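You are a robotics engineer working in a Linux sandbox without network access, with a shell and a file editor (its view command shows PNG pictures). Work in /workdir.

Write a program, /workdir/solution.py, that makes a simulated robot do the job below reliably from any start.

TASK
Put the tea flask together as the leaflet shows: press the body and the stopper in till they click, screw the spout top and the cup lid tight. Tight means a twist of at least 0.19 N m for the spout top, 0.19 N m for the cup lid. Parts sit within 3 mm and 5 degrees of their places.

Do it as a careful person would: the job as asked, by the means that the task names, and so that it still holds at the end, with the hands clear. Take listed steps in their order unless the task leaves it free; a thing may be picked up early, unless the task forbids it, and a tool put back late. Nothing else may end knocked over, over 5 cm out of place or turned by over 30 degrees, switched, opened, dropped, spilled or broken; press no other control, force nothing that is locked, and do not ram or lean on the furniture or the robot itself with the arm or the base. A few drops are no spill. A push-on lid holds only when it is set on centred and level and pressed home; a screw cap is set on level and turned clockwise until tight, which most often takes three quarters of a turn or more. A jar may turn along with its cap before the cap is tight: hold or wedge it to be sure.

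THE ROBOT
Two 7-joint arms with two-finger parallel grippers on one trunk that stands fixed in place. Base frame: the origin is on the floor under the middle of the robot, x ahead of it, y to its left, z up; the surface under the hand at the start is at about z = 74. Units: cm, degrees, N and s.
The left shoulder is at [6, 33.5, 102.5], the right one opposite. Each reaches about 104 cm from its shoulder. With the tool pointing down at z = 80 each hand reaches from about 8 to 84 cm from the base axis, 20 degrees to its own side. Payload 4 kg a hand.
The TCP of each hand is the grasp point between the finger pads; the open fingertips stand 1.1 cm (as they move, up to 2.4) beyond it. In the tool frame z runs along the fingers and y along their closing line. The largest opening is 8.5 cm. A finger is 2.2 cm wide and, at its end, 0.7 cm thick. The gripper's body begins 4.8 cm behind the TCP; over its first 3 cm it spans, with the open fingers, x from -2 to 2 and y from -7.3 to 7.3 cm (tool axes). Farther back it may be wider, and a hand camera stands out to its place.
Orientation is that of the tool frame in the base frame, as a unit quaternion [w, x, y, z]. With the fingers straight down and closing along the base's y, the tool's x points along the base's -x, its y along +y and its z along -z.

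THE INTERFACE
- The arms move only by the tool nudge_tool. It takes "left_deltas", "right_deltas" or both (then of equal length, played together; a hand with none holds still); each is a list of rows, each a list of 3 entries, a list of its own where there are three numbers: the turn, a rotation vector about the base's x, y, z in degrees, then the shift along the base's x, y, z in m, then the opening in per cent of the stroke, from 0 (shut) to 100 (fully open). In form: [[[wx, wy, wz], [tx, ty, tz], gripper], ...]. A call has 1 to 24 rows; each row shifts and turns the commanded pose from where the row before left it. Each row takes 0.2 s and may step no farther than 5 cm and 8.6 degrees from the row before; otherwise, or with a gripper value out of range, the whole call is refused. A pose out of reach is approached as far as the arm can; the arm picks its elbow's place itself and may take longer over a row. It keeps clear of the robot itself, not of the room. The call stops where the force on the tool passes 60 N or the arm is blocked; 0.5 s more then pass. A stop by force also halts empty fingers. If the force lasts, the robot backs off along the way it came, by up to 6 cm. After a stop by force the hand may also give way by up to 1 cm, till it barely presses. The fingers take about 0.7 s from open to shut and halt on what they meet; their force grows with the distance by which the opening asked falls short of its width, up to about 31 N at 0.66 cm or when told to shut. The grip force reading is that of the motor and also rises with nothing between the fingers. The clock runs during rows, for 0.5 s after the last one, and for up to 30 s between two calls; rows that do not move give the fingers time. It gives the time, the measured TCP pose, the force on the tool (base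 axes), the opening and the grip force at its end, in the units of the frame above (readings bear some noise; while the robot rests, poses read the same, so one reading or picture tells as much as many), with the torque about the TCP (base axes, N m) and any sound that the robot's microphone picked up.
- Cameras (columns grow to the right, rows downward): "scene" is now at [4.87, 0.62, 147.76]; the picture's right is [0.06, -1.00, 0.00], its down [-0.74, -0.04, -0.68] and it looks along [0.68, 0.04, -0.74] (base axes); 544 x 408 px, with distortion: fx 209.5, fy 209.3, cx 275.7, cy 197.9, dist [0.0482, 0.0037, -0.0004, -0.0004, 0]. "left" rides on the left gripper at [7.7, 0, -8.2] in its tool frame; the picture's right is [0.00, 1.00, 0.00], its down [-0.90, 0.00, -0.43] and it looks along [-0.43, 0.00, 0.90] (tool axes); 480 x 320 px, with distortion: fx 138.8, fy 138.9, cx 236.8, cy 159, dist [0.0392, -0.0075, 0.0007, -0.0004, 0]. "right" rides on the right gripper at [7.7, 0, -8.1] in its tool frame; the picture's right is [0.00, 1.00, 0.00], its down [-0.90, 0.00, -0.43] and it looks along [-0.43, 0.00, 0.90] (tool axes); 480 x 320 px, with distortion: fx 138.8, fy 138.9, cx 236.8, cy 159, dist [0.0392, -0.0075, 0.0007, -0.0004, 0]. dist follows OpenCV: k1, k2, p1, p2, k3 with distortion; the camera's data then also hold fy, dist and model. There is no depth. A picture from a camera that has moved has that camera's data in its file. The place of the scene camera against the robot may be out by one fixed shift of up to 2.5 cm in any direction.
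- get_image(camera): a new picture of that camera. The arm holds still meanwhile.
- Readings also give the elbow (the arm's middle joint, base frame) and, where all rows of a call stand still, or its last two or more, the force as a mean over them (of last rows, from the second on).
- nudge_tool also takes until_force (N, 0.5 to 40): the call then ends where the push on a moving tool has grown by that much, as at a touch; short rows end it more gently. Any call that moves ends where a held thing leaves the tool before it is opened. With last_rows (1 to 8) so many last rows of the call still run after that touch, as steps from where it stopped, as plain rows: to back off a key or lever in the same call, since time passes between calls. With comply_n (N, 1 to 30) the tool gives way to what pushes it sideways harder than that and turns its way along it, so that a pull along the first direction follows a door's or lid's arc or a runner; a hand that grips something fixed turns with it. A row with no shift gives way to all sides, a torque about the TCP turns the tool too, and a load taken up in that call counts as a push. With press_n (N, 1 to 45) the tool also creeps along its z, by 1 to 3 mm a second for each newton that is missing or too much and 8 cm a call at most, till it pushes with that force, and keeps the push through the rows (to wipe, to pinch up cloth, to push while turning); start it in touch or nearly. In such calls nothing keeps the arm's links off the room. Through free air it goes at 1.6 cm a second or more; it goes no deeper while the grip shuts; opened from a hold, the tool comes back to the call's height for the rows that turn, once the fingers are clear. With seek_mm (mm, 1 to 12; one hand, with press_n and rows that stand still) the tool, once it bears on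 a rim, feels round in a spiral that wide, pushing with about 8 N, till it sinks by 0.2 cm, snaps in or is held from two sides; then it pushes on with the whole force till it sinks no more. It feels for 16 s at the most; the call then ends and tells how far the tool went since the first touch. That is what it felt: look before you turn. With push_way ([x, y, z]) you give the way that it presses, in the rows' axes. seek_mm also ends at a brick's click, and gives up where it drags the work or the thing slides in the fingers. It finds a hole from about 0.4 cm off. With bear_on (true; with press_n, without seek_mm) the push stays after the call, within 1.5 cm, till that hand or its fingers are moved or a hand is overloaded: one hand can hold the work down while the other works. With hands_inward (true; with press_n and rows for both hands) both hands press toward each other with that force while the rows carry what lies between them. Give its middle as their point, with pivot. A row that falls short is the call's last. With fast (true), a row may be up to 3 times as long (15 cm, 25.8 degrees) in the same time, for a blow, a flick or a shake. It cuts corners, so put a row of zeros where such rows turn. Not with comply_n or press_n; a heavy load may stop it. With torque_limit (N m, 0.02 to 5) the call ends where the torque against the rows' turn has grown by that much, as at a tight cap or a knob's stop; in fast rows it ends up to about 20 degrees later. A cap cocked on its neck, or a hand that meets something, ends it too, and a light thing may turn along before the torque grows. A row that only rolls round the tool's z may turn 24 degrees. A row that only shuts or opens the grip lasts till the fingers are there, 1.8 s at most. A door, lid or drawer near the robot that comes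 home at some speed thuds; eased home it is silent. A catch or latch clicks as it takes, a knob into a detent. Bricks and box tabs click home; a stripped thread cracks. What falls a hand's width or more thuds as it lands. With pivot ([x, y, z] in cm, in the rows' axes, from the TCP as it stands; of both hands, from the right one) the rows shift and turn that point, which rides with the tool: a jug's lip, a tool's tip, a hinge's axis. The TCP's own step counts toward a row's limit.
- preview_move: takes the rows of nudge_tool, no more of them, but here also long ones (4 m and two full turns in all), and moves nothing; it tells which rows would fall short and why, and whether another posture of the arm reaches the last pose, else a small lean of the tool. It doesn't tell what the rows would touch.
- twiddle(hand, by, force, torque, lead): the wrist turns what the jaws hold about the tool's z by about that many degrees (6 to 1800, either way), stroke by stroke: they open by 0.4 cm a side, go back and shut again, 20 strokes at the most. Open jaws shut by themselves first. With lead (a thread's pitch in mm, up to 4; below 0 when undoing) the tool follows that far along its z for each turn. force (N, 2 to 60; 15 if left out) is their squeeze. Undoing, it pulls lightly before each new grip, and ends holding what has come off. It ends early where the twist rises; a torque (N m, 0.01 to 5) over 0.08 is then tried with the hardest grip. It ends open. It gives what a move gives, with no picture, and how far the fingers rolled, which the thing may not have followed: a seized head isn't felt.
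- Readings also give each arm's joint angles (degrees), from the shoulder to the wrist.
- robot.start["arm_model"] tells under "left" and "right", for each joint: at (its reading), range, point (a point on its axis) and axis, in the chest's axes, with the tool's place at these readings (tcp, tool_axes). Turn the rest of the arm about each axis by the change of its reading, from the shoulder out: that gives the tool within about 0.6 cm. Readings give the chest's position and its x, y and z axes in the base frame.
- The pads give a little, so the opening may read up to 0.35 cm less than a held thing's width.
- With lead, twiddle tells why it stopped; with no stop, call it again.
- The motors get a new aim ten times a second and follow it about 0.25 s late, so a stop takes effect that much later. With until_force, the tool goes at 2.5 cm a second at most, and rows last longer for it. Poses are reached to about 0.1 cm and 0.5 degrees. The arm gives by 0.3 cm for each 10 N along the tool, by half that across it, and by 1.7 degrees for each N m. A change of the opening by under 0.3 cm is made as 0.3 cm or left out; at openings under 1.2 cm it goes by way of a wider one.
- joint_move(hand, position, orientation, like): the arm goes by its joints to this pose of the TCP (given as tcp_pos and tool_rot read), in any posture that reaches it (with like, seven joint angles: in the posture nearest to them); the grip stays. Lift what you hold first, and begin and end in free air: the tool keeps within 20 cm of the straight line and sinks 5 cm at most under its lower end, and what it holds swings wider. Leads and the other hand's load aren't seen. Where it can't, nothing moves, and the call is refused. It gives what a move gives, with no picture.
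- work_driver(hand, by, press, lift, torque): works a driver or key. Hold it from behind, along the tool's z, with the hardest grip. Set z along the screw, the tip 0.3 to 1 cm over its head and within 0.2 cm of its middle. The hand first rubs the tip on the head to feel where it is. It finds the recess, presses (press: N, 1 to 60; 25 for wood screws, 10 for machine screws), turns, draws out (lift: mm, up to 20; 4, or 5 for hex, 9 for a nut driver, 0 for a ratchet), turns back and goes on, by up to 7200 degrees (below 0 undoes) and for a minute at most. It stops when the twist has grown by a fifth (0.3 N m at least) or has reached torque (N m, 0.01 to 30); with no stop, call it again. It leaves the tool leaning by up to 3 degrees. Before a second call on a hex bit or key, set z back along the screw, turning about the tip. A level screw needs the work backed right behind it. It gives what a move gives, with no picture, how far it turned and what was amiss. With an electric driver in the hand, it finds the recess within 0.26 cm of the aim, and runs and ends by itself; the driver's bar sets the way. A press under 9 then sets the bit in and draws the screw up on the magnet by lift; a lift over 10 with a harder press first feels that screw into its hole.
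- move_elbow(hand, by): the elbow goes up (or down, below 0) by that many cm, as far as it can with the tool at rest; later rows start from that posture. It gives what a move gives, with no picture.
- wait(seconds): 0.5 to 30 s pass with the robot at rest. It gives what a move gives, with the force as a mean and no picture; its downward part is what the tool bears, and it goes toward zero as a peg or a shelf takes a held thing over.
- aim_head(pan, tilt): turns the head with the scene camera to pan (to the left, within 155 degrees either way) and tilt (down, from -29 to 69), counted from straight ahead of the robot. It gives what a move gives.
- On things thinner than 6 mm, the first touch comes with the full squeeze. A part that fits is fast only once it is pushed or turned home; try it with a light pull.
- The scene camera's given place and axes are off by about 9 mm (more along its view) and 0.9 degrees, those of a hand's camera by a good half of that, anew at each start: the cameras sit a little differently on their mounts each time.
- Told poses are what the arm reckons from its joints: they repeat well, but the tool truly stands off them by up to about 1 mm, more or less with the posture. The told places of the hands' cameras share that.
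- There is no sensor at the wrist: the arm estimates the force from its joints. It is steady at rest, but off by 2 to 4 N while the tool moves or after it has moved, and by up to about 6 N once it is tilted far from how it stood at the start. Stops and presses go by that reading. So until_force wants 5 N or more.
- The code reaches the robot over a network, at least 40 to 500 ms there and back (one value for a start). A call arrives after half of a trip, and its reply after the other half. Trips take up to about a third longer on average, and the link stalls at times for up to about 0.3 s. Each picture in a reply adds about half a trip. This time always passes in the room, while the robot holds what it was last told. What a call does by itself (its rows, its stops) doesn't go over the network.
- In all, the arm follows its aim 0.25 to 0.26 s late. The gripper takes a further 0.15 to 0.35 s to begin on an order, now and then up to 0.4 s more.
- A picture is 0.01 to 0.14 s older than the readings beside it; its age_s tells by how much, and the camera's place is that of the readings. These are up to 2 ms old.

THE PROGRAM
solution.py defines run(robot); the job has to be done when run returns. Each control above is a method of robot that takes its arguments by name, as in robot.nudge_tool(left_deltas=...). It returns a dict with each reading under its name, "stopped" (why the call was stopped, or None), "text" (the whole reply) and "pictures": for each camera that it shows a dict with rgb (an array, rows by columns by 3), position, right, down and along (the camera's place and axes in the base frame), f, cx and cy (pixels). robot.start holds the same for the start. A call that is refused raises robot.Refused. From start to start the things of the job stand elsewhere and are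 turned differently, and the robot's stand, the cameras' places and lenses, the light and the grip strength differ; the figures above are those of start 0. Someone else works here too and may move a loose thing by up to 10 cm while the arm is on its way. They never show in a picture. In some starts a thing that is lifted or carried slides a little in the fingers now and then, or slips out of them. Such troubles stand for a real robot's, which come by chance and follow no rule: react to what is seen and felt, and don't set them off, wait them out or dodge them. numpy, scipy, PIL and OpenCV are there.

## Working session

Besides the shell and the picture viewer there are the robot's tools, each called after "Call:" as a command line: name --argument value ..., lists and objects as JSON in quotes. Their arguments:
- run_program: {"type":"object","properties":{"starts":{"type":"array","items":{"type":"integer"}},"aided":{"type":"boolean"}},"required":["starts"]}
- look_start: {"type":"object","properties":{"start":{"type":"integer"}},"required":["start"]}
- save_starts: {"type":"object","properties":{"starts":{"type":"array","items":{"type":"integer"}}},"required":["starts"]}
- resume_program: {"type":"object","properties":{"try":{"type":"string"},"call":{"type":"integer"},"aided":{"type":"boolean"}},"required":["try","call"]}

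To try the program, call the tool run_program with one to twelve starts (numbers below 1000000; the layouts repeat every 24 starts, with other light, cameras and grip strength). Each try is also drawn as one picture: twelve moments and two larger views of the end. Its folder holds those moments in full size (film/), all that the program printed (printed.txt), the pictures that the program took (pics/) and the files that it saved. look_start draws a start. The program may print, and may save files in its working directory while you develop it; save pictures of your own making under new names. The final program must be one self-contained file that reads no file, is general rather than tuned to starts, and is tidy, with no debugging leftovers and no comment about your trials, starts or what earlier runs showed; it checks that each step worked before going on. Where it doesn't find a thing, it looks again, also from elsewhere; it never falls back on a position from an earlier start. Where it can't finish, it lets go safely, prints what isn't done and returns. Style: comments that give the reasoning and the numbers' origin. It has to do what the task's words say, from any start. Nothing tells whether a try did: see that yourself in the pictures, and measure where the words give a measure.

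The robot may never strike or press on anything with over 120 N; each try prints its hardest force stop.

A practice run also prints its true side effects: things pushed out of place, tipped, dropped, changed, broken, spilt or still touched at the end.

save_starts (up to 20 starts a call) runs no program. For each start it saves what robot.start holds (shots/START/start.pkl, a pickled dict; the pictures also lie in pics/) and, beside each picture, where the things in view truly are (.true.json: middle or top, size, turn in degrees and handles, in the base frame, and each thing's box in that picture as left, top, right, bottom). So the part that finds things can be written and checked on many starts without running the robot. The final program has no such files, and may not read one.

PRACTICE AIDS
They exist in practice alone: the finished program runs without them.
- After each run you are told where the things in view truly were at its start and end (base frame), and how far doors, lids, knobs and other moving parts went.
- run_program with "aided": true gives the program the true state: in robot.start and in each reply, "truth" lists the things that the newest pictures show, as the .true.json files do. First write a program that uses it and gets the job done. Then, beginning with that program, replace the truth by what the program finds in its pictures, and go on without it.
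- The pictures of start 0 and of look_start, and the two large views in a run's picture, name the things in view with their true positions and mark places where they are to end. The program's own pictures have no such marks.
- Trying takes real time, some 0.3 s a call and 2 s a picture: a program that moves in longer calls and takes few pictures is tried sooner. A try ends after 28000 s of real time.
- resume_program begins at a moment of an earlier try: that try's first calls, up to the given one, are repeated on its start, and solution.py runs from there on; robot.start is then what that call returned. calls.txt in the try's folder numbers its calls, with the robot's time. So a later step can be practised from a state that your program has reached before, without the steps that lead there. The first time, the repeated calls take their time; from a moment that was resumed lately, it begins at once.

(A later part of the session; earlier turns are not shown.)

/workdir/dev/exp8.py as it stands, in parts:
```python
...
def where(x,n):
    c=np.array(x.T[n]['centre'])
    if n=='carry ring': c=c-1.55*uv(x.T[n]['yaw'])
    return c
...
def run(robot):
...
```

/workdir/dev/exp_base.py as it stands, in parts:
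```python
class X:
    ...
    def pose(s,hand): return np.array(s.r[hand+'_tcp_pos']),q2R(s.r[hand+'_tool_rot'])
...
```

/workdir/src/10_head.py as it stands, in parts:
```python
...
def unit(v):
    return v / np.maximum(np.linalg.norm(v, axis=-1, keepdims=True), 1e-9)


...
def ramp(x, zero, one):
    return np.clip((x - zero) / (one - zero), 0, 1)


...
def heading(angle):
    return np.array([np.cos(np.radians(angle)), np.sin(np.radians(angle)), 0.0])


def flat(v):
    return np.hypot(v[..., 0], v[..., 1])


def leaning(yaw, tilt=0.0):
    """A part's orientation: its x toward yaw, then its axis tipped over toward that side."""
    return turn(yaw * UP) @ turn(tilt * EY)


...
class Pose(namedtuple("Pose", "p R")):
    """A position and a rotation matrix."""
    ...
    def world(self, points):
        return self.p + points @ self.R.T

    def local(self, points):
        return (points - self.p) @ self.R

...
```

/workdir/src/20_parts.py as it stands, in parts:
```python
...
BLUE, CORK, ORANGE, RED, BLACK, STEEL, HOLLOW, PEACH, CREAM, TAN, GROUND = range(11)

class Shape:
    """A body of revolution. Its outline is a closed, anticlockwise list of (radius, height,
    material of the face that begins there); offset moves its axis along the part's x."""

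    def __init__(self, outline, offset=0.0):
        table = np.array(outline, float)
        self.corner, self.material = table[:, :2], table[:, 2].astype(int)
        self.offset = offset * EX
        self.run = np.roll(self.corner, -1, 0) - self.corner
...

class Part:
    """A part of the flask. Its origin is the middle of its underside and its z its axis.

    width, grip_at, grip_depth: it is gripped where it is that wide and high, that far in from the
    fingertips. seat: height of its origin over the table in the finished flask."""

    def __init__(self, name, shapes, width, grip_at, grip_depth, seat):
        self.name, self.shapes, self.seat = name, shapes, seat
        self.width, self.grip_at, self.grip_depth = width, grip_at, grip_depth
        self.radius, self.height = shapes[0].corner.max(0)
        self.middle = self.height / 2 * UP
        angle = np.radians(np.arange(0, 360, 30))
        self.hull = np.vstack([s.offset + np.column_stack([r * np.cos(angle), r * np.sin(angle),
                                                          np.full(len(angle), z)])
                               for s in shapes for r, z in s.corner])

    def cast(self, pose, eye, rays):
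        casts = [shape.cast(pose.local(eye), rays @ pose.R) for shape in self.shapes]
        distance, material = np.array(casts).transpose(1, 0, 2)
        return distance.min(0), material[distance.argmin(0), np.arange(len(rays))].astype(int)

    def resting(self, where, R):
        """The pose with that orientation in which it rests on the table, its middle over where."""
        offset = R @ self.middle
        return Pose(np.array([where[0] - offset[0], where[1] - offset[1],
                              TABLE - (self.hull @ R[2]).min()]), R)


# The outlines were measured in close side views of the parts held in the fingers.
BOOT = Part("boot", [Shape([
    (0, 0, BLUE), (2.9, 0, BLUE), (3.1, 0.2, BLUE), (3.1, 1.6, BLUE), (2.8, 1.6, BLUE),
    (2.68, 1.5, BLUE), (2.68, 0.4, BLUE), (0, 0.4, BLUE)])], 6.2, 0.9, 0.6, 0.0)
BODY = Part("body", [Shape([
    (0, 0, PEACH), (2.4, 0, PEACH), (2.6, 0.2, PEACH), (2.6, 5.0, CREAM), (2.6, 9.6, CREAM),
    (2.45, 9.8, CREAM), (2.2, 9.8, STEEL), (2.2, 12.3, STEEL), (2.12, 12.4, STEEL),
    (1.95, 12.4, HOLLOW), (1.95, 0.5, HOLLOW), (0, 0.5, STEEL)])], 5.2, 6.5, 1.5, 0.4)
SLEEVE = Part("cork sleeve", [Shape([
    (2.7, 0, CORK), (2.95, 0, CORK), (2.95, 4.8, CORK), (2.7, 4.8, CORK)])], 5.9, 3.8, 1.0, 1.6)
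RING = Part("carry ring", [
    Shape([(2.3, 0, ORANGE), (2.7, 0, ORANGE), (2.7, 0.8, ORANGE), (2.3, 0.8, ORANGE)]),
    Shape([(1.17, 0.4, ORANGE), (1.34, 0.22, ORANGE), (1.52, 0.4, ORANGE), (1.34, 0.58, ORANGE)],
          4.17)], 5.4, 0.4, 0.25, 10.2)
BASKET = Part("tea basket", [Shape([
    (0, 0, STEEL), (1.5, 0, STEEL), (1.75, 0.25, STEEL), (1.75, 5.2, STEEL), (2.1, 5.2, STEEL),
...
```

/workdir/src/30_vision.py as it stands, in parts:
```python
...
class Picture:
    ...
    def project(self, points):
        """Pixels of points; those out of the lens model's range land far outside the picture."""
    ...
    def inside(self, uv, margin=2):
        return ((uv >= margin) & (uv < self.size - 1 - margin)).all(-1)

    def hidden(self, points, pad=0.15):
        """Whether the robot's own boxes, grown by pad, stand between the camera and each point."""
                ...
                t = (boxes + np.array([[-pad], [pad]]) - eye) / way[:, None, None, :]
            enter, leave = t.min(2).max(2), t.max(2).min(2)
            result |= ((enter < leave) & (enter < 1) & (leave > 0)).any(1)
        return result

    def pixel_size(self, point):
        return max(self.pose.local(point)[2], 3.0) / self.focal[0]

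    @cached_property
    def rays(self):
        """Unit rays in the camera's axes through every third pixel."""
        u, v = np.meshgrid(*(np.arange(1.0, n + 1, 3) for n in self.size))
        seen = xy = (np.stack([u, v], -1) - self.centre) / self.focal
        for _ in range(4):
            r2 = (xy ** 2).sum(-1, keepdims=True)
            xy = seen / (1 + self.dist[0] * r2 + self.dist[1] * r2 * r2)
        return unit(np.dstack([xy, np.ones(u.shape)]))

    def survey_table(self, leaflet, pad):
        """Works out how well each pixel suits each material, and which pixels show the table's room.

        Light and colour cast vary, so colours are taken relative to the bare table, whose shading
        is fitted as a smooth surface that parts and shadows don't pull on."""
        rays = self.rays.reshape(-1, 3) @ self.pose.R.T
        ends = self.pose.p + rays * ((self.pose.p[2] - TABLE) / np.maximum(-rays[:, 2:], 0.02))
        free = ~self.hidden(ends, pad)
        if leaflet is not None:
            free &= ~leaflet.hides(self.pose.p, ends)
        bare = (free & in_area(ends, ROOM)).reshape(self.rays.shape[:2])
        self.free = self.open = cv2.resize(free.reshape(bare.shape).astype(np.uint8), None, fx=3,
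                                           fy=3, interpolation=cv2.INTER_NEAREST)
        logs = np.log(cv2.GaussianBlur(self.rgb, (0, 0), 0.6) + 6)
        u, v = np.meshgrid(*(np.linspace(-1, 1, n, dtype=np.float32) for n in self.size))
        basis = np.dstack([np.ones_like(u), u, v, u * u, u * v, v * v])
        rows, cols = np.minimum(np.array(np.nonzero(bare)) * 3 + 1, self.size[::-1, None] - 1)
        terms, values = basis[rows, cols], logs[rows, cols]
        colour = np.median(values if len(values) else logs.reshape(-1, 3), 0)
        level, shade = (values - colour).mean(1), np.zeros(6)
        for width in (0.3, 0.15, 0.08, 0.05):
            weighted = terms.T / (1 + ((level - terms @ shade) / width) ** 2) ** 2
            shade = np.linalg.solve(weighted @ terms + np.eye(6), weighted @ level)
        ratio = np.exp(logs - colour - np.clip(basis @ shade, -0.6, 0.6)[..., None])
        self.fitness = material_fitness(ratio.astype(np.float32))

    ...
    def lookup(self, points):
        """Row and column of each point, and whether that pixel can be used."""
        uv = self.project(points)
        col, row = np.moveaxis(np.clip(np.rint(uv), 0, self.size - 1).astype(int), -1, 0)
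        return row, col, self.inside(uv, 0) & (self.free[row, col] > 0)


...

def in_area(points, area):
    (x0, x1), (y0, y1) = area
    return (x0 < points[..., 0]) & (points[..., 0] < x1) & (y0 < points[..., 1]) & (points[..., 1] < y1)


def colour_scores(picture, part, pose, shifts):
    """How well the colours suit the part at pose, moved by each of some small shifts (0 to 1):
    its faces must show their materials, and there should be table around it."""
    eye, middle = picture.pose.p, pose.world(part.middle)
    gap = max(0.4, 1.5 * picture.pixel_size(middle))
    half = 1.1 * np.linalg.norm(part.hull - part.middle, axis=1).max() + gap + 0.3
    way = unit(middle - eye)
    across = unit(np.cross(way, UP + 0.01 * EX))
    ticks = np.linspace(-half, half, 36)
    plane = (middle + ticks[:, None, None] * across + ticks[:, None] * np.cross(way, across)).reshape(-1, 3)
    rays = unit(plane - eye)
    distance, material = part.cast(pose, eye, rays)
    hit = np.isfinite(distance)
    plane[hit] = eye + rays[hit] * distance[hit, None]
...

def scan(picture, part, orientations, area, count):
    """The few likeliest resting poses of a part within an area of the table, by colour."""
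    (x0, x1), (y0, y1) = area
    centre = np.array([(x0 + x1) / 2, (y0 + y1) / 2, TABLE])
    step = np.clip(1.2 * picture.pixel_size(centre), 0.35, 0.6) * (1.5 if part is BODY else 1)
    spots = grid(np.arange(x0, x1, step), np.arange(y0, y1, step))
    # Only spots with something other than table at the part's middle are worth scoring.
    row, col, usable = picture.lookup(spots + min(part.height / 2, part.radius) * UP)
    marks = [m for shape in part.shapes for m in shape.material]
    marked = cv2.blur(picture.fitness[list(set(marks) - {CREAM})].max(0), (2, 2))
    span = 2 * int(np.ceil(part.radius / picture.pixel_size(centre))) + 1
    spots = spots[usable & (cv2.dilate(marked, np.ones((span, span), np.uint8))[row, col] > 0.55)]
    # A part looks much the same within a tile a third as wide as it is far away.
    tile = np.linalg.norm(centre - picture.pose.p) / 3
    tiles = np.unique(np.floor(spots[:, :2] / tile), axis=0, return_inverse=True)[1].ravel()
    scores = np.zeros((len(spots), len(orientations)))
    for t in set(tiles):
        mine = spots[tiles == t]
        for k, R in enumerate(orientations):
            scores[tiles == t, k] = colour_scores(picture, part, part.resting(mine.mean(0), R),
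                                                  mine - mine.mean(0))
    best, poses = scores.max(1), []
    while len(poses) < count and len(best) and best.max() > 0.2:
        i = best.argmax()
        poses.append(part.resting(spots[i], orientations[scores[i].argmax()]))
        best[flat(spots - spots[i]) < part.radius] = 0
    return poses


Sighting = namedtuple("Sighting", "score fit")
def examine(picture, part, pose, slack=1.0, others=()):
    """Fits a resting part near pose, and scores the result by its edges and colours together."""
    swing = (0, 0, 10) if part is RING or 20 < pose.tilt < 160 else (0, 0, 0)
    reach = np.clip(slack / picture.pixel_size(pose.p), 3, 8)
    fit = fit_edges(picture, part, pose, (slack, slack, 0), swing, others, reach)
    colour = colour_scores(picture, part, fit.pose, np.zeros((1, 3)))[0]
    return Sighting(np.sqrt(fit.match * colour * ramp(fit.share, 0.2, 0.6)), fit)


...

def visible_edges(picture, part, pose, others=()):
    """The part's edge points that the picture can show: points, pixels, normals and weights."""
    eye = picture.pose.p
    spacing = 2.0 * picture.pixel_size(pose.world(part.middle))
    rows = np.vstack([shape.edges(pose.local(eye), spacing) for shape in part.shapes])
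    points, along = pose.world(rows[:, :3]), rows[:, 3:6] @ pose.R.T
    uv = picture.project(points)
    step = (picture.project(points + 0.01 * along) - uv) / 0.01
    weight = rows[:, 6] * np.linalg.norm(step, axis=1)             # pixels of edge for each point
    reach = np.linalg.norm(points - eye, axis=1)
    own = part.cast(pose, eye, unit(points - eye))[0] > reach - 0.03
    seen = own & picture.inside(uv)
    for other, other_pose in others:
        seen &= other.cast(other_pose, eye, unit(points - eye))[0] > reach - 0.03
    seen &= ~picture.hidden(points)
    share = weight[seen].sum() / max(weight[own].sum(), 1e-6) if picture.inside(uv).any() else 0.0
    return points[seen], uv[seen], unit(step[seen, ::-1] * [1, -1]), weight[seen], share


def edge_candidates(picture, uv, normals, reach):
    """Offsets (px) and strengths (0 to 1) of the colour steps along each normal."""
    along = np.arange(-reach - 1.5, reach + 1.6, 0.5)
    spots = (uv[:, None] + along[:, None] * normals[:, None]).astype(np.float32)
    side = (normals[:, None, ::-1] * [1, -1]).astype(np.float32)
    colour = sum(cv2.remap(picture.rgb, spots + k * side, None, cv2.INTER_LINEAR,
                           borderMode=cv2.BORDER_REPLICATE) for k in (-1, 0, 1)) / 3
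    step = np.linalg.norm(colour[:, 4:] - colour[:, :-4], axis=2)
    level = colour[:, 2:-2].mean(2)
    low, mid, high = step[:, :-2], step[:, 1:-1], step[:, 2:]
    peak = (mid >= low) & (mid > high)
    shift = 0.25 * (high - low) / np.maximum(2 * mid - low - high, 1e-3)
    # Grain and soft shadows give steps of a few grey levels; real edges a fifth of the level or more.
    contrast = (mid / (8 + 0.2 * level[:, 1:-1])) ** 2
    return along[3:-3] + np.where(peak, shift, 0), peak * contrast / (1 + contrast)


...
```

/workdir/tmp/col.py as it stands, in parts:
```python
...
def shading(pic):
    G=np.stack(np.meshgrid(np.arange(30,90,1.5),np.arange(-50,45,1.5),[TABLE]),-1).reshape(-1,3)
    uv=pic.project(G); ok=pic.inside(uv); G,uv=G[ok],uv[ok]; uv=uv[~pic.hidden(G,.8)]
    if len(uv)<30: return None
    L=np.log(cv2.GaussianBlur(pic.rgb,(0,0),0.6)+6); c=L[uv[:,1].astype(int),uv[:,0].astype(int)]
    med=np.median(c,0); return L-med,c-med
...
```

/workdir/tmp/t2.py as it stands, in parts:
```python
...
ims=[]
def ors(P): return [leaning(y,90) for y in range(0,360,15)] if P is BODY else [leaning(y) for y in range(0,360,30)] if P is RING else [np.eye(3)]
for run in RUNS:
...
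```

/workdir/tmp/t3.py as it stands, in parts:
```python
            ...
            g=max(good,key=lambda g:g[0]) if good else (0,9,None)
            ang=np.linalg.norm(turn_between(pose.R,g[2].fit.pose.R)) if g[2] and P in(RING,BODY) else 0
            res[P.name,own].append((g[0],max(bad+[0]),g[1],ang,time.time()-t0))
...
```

View /workdir/tmp/a.png

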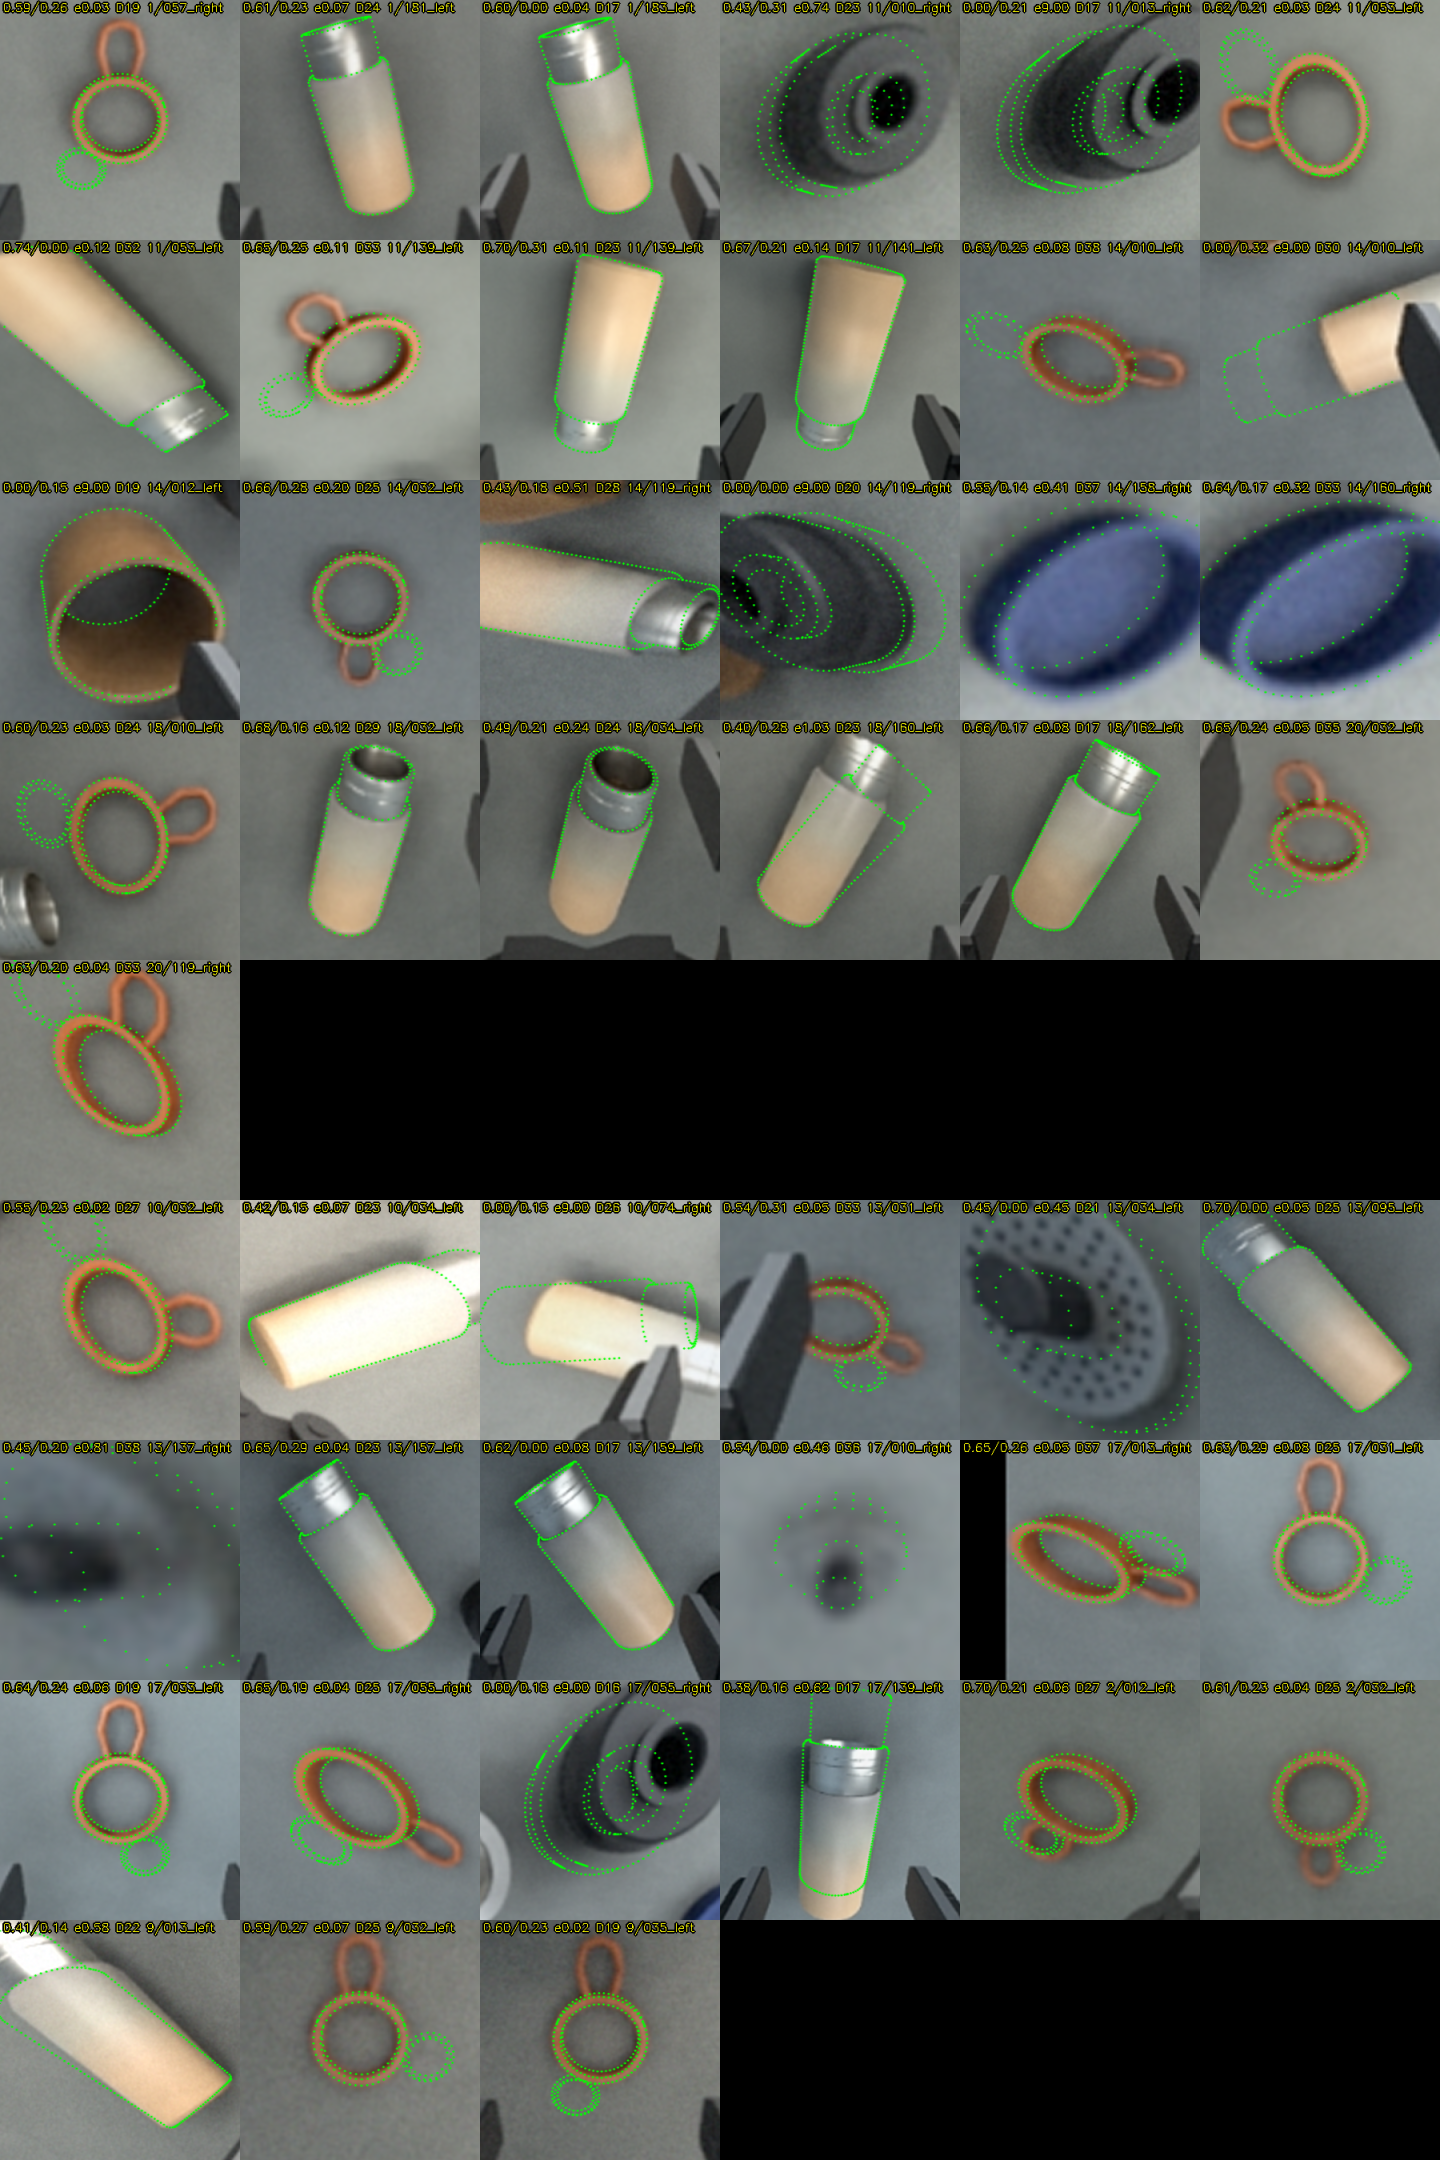

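```bash
cd /workdir; python - <<'E'
s=open('src/20_parts.py').read()
a=s.index('class Shape:'); b=s.index('# The outlines were measured')
s=s[:a]+'''class Part:
    """A part of the flask: a body of revolution, its origin in the middle of its underside.

    outline: a closed, anticlockwise list of (radius, height, material of the face that begins
    there). width, grip_at, grip_depth: it is gripped where it is that wide and high, that far in
    from the fingertips. seat: the height of its origin over the table in the finished flask.
    loop: points along anything that sticks out of it."""

    def __init__(self, name, outline, width, grip_at, grip_depth, seat, loop=np.zeros((0, 3))):
        self.name, self.seat, self.loop = name, seat, loop
        self.width, self.grip_at, self.grip_depth = width, grip_at, grip_depth
        table = np.array(outline, float)
        self.corner, self.material = table[:, :2], table[:, 2].astype(int)
        self.run = np.roll(self.corner, -1, 0) - self.corner
        self.normal = unit(self.run[:, ::-1] * [1, -1])
        self.radius, self.height = self.corner.max(0)
        self.middle = self.height / 2 * UP
        self.hull = np.vstack([loop] + [r * heading(angle) + z * UP for r, z in self.corner
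                                        for angle in range(0, 360, 30)])

    def resting(self, where, R):
        """The pose with that orientation in which it rests on the table, its middle over where."""
        offset, tilt = R @ self.middle, np.arccos(np.clip(R[2, 2], -1, 1))
        lowest = (self.corner @ [-np.sin(tilt), np.cos(tilt)]).min()
        return Pose(np.array([where[0] - offset[0], where[1] - offset[1], TABLE - lowest]), R)

    def cast(self, pose, eye, rays):
        """Distance to the first face that each ray meets (inf if none), and its material."""
        o, d = pose.local(eye), (rays @ pose.R)[:, None, :]
        a, b = self.normal.T
        rest = (self.normal * self.corner).sum(1) - b * o[2]     # a face is a*r + b*z = constant
        qa = a * a * flat(d) ** 2 - (b * d[..., 2]) ** 2
        qb = a * a * (d[..., :2] @ o[:2]) + rest * b * d[..., 2]
        qc = a * a * (o[:2] @ o[:2]) - rest ** 2
        square = np.where(np.abs(a) < 1e-6, 0.0, qb * qb - qa * qc)
        with np.errstate(invalid="ignore", divide="ignore"):
            t = (-qb + np.array([-1, 1])[:, None, None] * np.sqrt(square)) / qa
            hit = o + t[..., None] * d
            dr, dz = flat(hit) - self.corner[:, 0], hit[..., 2] - self.corner[:, 1]
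            share = (dr * self.run[:, 0] + dz * self.run[:, 1]) / (self.run ** 2).sum(1)
            good = (t > 0) & (share >= 0) & (share <= 1) & (np.abs(dr * a + dz * b) < 1e-3)
        t = np.where(good, t, np.inf).min(0)
        return t.min(1), self.material[t.argmin(1)]

    def edges(self, pose, eye, spacing):
        """Points, tangents and weights along the lines that show as edges from eye. The points
        stand a hair off the surface, so that the face they belong to doesn't hide them."""
        o = pose.local(eye)
        toward, rho = np.arctan2(o[1], o[0]), max(flat(o), 1e-6)
        rows = []

        def add(angle, r, z, outward, around, up, weight):
            c, s = np.cos(angle), np.sin(angle)
            rows.append(np.column_stack(np.broadcast_arrays(
                r * c, r * s, z, outward * c - around * s, outward * s + around * c, up, weight)))

        for i, (r, z) in enumerate(self.corner):
            before, after = self.normal[i - 1], self.normal[i]
            if r > 0:
                count = int(np.clip(2 * np.pi * r / spacing, 12, 90))
                angle = toward + (np.arange(count) + 0.5) * 2 * np.pi / count
                front = [n[0] * (rho * np.cos(angle - toward) - r) + n[1] * (o[2] - z) > 0
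                         for n in (before, after)]
                materials = {self.material[i - 1], self.material[i]}
                # A contour or a change of material always shows; a sharp crease only by shading.
                # The body's peach fades into its cream without an edge.
                inner = 0.3 if before @ after < 0.5 else 0.0
                if len(materials) > 1 and materials != {PEACH, CREAM}:
                    inner = 1.0
                weight = np.where(front[0] != front[1], 1.0, inner * front[0])
                off = 0.008 * unit(before + after)
                add(angle, r + off[0], z + off[1], 0, 1, 0, weight * 2 * np.pi * r / count)
            if after[0] > 0.1:
                cos = (r - after[1] * (o[2] - z) / after[0]) / rho
                length = np.linalg.norm(self.run[i])
                count = int(np.ceil(length / spacing))
                spots = self.corner[i] + 0.008 * after + np.outer((np.arange(count) + 0.5) / count,
                                                                   self.run[i])
                outward, up = self.run[i] / length
                for side in (-1, 1) if abs(cos) < 1 else ():
                    add(toward + side * np.arccos(cos), *spots.T, outward, 0, up, length / count)
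        rows = np.vstack(rows)
        rows = rows[rows[:, 6] > 0]
        points = pose.world(rows[:, :3])
        seen = self.spares(pose, eye, points)
        return points[seen], rows[seen, 3:6] @ pose.R.T, rows[seen, 6]

    def spares(self, pose, eye, points):
        """Whether each point can be seen past this part."""
        return self.cast(pose, eye, unit(points - eye))[0] > np.linalg.norm(points - eye, axis=1) - 0.03


'''+s[b:]
s=s.replace('[Shape([\n','[\n').replace(')])], ',')], ').replace(')])],\n',')],\n')
a=s.index('RING = Part'); b=s.index('BASKET = Part')
s=s[:a]+'''RING = Part("carry ring", [
    (2.3, 0, ORANGE), (2.7, 0, ORANGE), (2.7, 0.8, ORANGE), (2.3, 0.8, ORANGE)], 5.4, 0.4, 0.25, 10.2,
    loop=np.array([heading(a) * [1.55, 1.15, 0] + [4.1, 0, 0.4] for a in range(-100, 101, 20)]))
'''+s[b:]
open('src/20_parts.py','w').write(s)

s=open('src/30_vision.py').read()
a=s.index('def visible_edges('); b=s.index('def edge_candidates')
s=s[:a]+'''def visible_edges(picture, part, pose, others=()):
    """The part's edge points that the picture can show: points, pixels, normals, weights (pixels
    of edge for each point), and the share that they make of all its edges."""
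    eye = picture.pose.p
    points, along, length = part.edges(pose, eye, 2.0 * picture.pixel_size(pose.world(part.middle)))
    uv = picture.project(points)
    step = (picture.project(points + 0.01 * along) - uv) / 0.01
    seen = picture.inside(uv) & ~picture.hidden(points)
    for other, other_pose in others:
        if in_the_way(other, other_pose, eye, points):
            seen &= other.spares(other_pose, eye, points)
    return (points[seen], uv[seen], unit(step[seen, ::-1] * [1, -1]),
            (length * np.linalg.norm(step, axis=1))[seen], length[seen].sum() / max(length.sum(), 1e-6))


def in_the_way(part, pose, eye, points):
    """A quick test by the sphere around a part: may it hide any of the points?"""
    offside = np.cross(unit(points - eye), pose.world(part.middle) - eye)
    return (np.linalg.norm(offside, axis=1) < np.hypot(part.radius, part.height / 2)).any()


'''+s[b:]
s=s.replace("half = 1.1 * np.linalg.norm(part.hull - part.middle, axis=1).max() + gap + 0.3","half = 1.1 * np.hypot(part.radius, part.height / 2) + gap + 0.3")
s=s.replace("    marks = [m for shape in part.shapes for m in shape.material]\n","").replace("list(set(marks) - {CREAM})","list(set(part.material) - {CREAM})")
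s=s.replace('''            scores[tiles == t, k] = colour_scores(picture, part, part.resting(mine.mean(0), R),
                                                  mine - mine.mean(0))
''','''            pose, shifts = part.resting(mine.mean(0), R), mine - mine.mean(0)
            scores[tiles == t, k] = np.sqrt(colour_scores(picture, part, pose, shifts)
                                            * edge_scores(picture, part, pose, shifts))
''')
s=s.replace("best[flat(spots - spots[i]) < part.radius] = 0","best[flat(spots - spots[i]) < part.radius / 2] = 0")
s=s.replace("by colour.\"\"\"","by colours and edges.\"\"\"")
s=s.replace('''def scan(picture''','''def edge_scores(picture, part, pose, shifts):
    """The share of the part's edges that the picture shows, at pose moved by each shift."""
    points, along, length = part.edges(pose, picture.pose.p, 0.5)
    step = picture.project(points + 0.01 * along) - picture.project(points)
    weight = length * np.linalg.norm(step, axis=1) + 1e-9
    way = np.rint(np.degrees(np.arctan2(step[:, 0], -step[:, 1])) / 30).astype(int) % 6
    row, col, usable = picture.lookup(points + shifts[:, None])
    return np.where(usable, picture.steps[way, row, col], 0.2) @ weight / weight.sum()


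def scan(picture''')
s=s.replace('''    def survey_table(self''','''    @cached_property
    def steps(self):
        """The strength of the colour step at or next to each pixel, across each of six directions."""
        soft = cv2.GaussianBlur(self.rgb, (0, 0), 0.7)
        du, dv = (cv2.Sobel(soft, -1, *order, scale=0.25) for order in ((1, 0), (0, 1)))
        step = np.array([np.linalg.norm(du * c + dv * s, axis=2)
                         for c, s, _ in np.float32([heading(30 * k) for k in range(6)])])
        strength = step_strength(step, soft.mean(2)) * (step / (step.max(0) + 1e-3)) ** 3
        return np.array([cv2.dilate(layer, np.ones((3, 3), np.uint8)) for layer in strength])

    def survey_table(self''')
s=s.replace('''    # Grain and soft shadows give steps of a few grey levels; real edges a fifth of the level or more.
    contrast = (mid / (8 + 0.2 * level[:, 1:-1])) ** 2
    return along[3:-3] + np.where(peak, shift, 0), peak * contrast / (1 + contrast)
''','''    return along[3:-3] + np.where(peak, shift, 0), peak * step_strength(mid, level[:, 1:-1])
''')
s=s.replace('''def in_area(''','''def step_strength(step, level):
    """From 0 to 1 for a colour step over two pixels. Grain and soft shadows make steps of a few
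    grey levels; real edges make a fifth of the brightness or more."""
    contrast = (step / (8 + 0.2 * level)) ** 2
    return contrast / (1 + contrast)


def in_area(''')
s=s.replace('''    swing = (0, 0, 10) if part is RING or 20 < pose.tilt < 160 else (0, 0, 0)
''','''    swing = (0, 0, 10) if 20 < pose.tilt < 160 else (0, 0, 0)
''')
s=s.replace('''    return Sighting(np.sqrt(fit.match * colour * ramp(fit.share, 0.2, 0.6)), fit)
''','''    if part is RING:
        fit = fit._replace(pose=turned_to_loop(picture, fit.pose))
    return Sighting(np.sqrt(fit.match * colour * ramp(fit.share, 0.2, 0.6)), fit)


def turned_to_loop(picture, pose):
    """The ring's pose, turned about its axis to where its loop shows; as it was if none does."""
    turns = [pose.R @ leaning(angle) for angle in range(0, 360, 3)]
    row, col, usable = picture.lookup(np.array([Pose(pose.p, R).world(RING.loop) for R in turns]))
    score = (picture.fitness[[ORANGE, CORK, RED]][:, row, col].max(0) * usable).mean(1)
    score = sum(np.roll(score, k) for k in range(-2, 3)) / 5
    return Pose(pose.p, turns[score.argmax()]) if score.max() > 0.2 else pose
''')
open('src/30_vision.py','w').write(s)
E
sed -i 's/ else \[leaning(y) for y in range(0,360,30)\] if P is RING//' tmp/t2.py tmp/t3.py; sed -i 's/if g\[2\] and P in(RING,BODY)/if g[2] and P in(RING,)/' tmp/t3.py
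export OMP_NUM_THREADS=1; python tmp/t2.py; python tmp/t3.py 0 > tmp/o0 & python tmp/t3.py 1 >tmp/o1; wait; cat tmp/o0 tmp/o1 | sort;  python - <<'E'
import cv2,numpy as np
a,b=cv2.imread('tmp/f0.png'),cv2.imread('tmp/f1.png'); cv2.imwrite('tmp/a.png',cv2.resize(np.vstack([a,b]),None,fx=.8,fy=.8,interpolation=cv2.INTER_AREA))
E
```

```text
start1 boot 0.82/0.00 stop 0.77/0.00 cork 0.67/0.32 spou 0.80/0.42 carr 0.60/0.16 cup  0.68/0.34 body 0.71/0.00 tea  0.70/0.00 stra 0.64/0.34 5.7
start10 boot 0.85/0.00 stop 0.84/0.00 cork 0.72/0.22 spou 0.78/0.00 carr 0.63/0.00 cup  0.72/0.36 body 0.69/0.00 tea  0.66/0.00 stra 0.54/0.47 4.7
start11 boot 0.83/0.00 stop 0.82/0.00 cork 0.71/0.32 spou 0.75/0.00 carr 0.56/0.00 cup  0.74/0.40 body 0.75/0.00 tea  0.78/0.49 stra 0.74/0.00 5.8
start13 boot 0.77/0.00 stop 0.77/0.00 cork 0.56/0.24 spou 0.71/0.34 carr 0.62/0.23 cup  0.76/0.25 body 0.68/0.00 tea  0.76/0.00 stra 0.55/0.00 6.6
start14 boot 0.89/0.00 stop 0.85/0.00 cork 0.68/0.00 spou 0.74/0.38 carr 0.66/0.29 cup  0.77/0.40 body 0.74/0.00 tea  0.83/0.47 stra 0.70/0.46 5.4
start17 boot 0.78/0.00 stop 0.80/0.00 cork 0.61/0.31 spou 0.72/0.37 carr 0.57/0.20 cup  0.76/0.00 body 0.73/0.00 tea  0.72/0.00 stra 0.76/0.51 6.2
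start18 boot 0.67/0.00 stop 0.86/0.00 cork 0.75/0.00 spou 0.76/0.00 carr 0.63/0.00 cup  0.77/0.45 body 0.68/0.00 tea  0.67/0.00 stra 0.55/0.00 5.0
start2 boot 0.83/0.00 stop 0.81/0.00 cork 0.62/0.00 spou 0.79/0.00 carr 0.66/0.00 cup  0.74/0.40 body 0.64/0.00 tea  0.57/0.46 stra 0.73/0.46 7.2
start20 boot 0.86/0.00 stop 0.82/0.00 cork 0.72/0.37 spou 0.79/0.00 carr 0.60/0.00 cup  0.69/0.39 body 0.65/0.00 tea  0.74/0.00 stra 0.70/0.43 4.7
start9 boot 0.83/0.00 stop 0.78/0.00 cork 0.67/0.34 spou 0.78/0.41 carr 0.60/0.00 cup  0.72/0.00 body 0.74/0.00 tea  0.74/0.00 stra 0.69/0.00 6.1
('body', False) 6 good [0.   0.   0.64] bad [0.   0.31 0.34] err [0.12 9.   9.  ] ang 0.0 t 1.45
('body', False) 7 good [0.42 0.44 0.61] bad [0.   0.36 0.38] err [0.08 0.21 0.31] ang 0.0 t 1.66
('body', True) 10 good [0.56 0.59 0.63] bad [0. 0. 0.] err [0.08 0.15 0.18] ang 0.0 t 2.05
('body', True) 10 good [0.6  0.61 0.66] bad [0.   0.26 0.31] err [0.08 0.12 0.14] ang 0.0 t 2.27
('boot', False) 16 good [0.5  0.55 0.72] bad [0. 0. 0.] err [0.06 0.36 0.5 ] ang 0.0 t 0.11
('boot', False) 8 good [0.6  0.61 0.76] bad [0. 0. 0.] err [0.04 0.06 0.06] ang 0.0 t 0.1
('boot', True) 4 good [0.55 0.57 0.63] bad [0. 0. 0.] err [0.08 0.11 0.11] ang 0.0 t 0.11
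('boot', True) 6 good [0.58 0.59 0.71] bad [0. 0. 0.] err [0.08 0.14 0.14] ang 0.0 t 0.11
('carry ring', False) 12 good [0.75 0.76 0.83] bad [0.18 0.21 0.23] err [0.04 0.1  0.13] ang 128.0 t 0.09
('carry ring', False) 6 good [0.7  0.7  0.76] bad [0.   0.22 0.23] err [0.07 0.13 0.18] ang 2.0 t 0.1
('carry ring', True) 8 good [0.7  0.74 0.78] bad [0.23 0.24 0.24] err [0.08 0.14 0.21] ang 2.0 t 0.1
('carry ring', True) 8 good [0.72 0.72 0.76] bad [0.22 0.25 0.26] err [0.06 0.07 0.08] ang 2.0 t 0.09
('cork sleeve', False) 12 good [0.49 0.52 0.6 ] bad [0.09 0.23 0.25] err [0.06 0.13 0.17] ang 0.0 t 0.09
('cork sleeve', False) 12 good [0.55 0.58 0.68] bad [0.   0.23 0.27] err [0.05 0.15 0.16] ang 0.0 t 0.1
('cork sleeve', True) 10 good [0.   0.52 0.59] bad [0. 0. 0.] err [0.03 0.97 9.  ] ang 0.0 t 0.11
('cork sleeve', True) 8 good [0.51 0.52 0.57] bad [0. 0. 0.] err [0.04 0.07 0.08] ang 0.0 t 0.11
('cup lid', False) 12 good [0.51 0.53 0.67] bad [0. 0. 0.] err [0.02 0.07 0.08] ang 0.0 t 0.14
('cup lid', False) 9 good [0.56 0.62 0.68] bad [0. 0. 0.] err [0.07 0.1  0.1 ] ang 0.0 t 0.13
('cup lid', True) 6 good [0.55 0.59 0.65] bad [0. 0. 0.] err [0.08 0.16 0.2 ] ang 0.0 t 0.15
('cup lid', True) 8 good [0.55 0.58 0.63] bad [0. 0. 0.] err [0.1  0.17 0.27] ang 0.0 t 0.15
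('spout top', False) 11 good [0.59 0.66 0.71] bad [0.   0.   0.32] err [0.05 0.07 0.08] ang 0.0 t 0.13
('spout top', False) 21 good [0.41 0.61 0.77] bad [0.   0.36 0.4 ] err [0.07 0.13 0.35] ang 0.0 t 0.13
('spout top', True) 10 good [0.65 0.69 0.75] bad [0. 0. 0.] err [0.06 0.09 0.09] ang 0.0 t 0.14
('spout top', True) 10 good [0.7  0.71 0.73] bad [0. 0. 0.] err [0.05 0.08 0.15] ang 0.0 t 0.16
('stopper', False) 13 good [0.61 0.66 0.76] bad [0. 0. 0.] err [0.05 0.08 0.15] ang 0.0 t 0.04
('stopper', False) 17 good [0.65 0.71 0.76] bad [0. 0. 0.] err [0.07 0.12 0.16] ang 0.0 t 0.04
('stopper', True) 10 good [0.72 0.73 0.77] bad [0. 0. 0.] err [0.08 0.1  0.12] ang 0.0 t 0.05
('stopper', True) 8 good [0.76 0.77 0.79] bad [0. 0. 0.] err [0.05 0.07 0.07] ang 0.0 t 0.05
('strainer lid', False) 12 good [0.54 0.55 0.66] bad [0. 0. 0.] err [0.07 0.24 0.45] ang 0.0 t 0.1
('strainer lid', False) 14 good [0.51 0.53 0.59] bad [0.   0.   0.29] err [0.1  0.15 0.16] ang 0.0 t 0.09
('strainer lid', True) 10 good [0.7  0.74 0.77] bad [0.   0.03 0.3 ] err [0.06 0.11 0.11] ang 0.0 t 0.11
('strainer lid', True) 6 good [0.73 0.76 0.8 ] bad [0. 0. 0.] err [0.05 0.07 0.08] ang 0.0 t 0.1
('tea basket', False) 7 good [0.48 0.49 0.58] bad [0. 0. 0.] err [0.07 0.09 0.09] ang 0.0 t 0.13
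('tea basket', False) 8 good [0.34 0.46 0.55] bad [0.   0.28 0.36] err [0.07 0.08 0.1 ] ang 0.0 t 0.12
('tea basket', True) 10 good [0.6  0.63 0.69] bad [0. 0. 0.] err [0.06 0.08 0.11] ang 0.0 t 0.14
('tea basket', True) 6 good [0.54 0.57 0.67] bad [0.   0.12 0.23] err [0.07 0.1  0.11] ang 0.0 t 0.15
```

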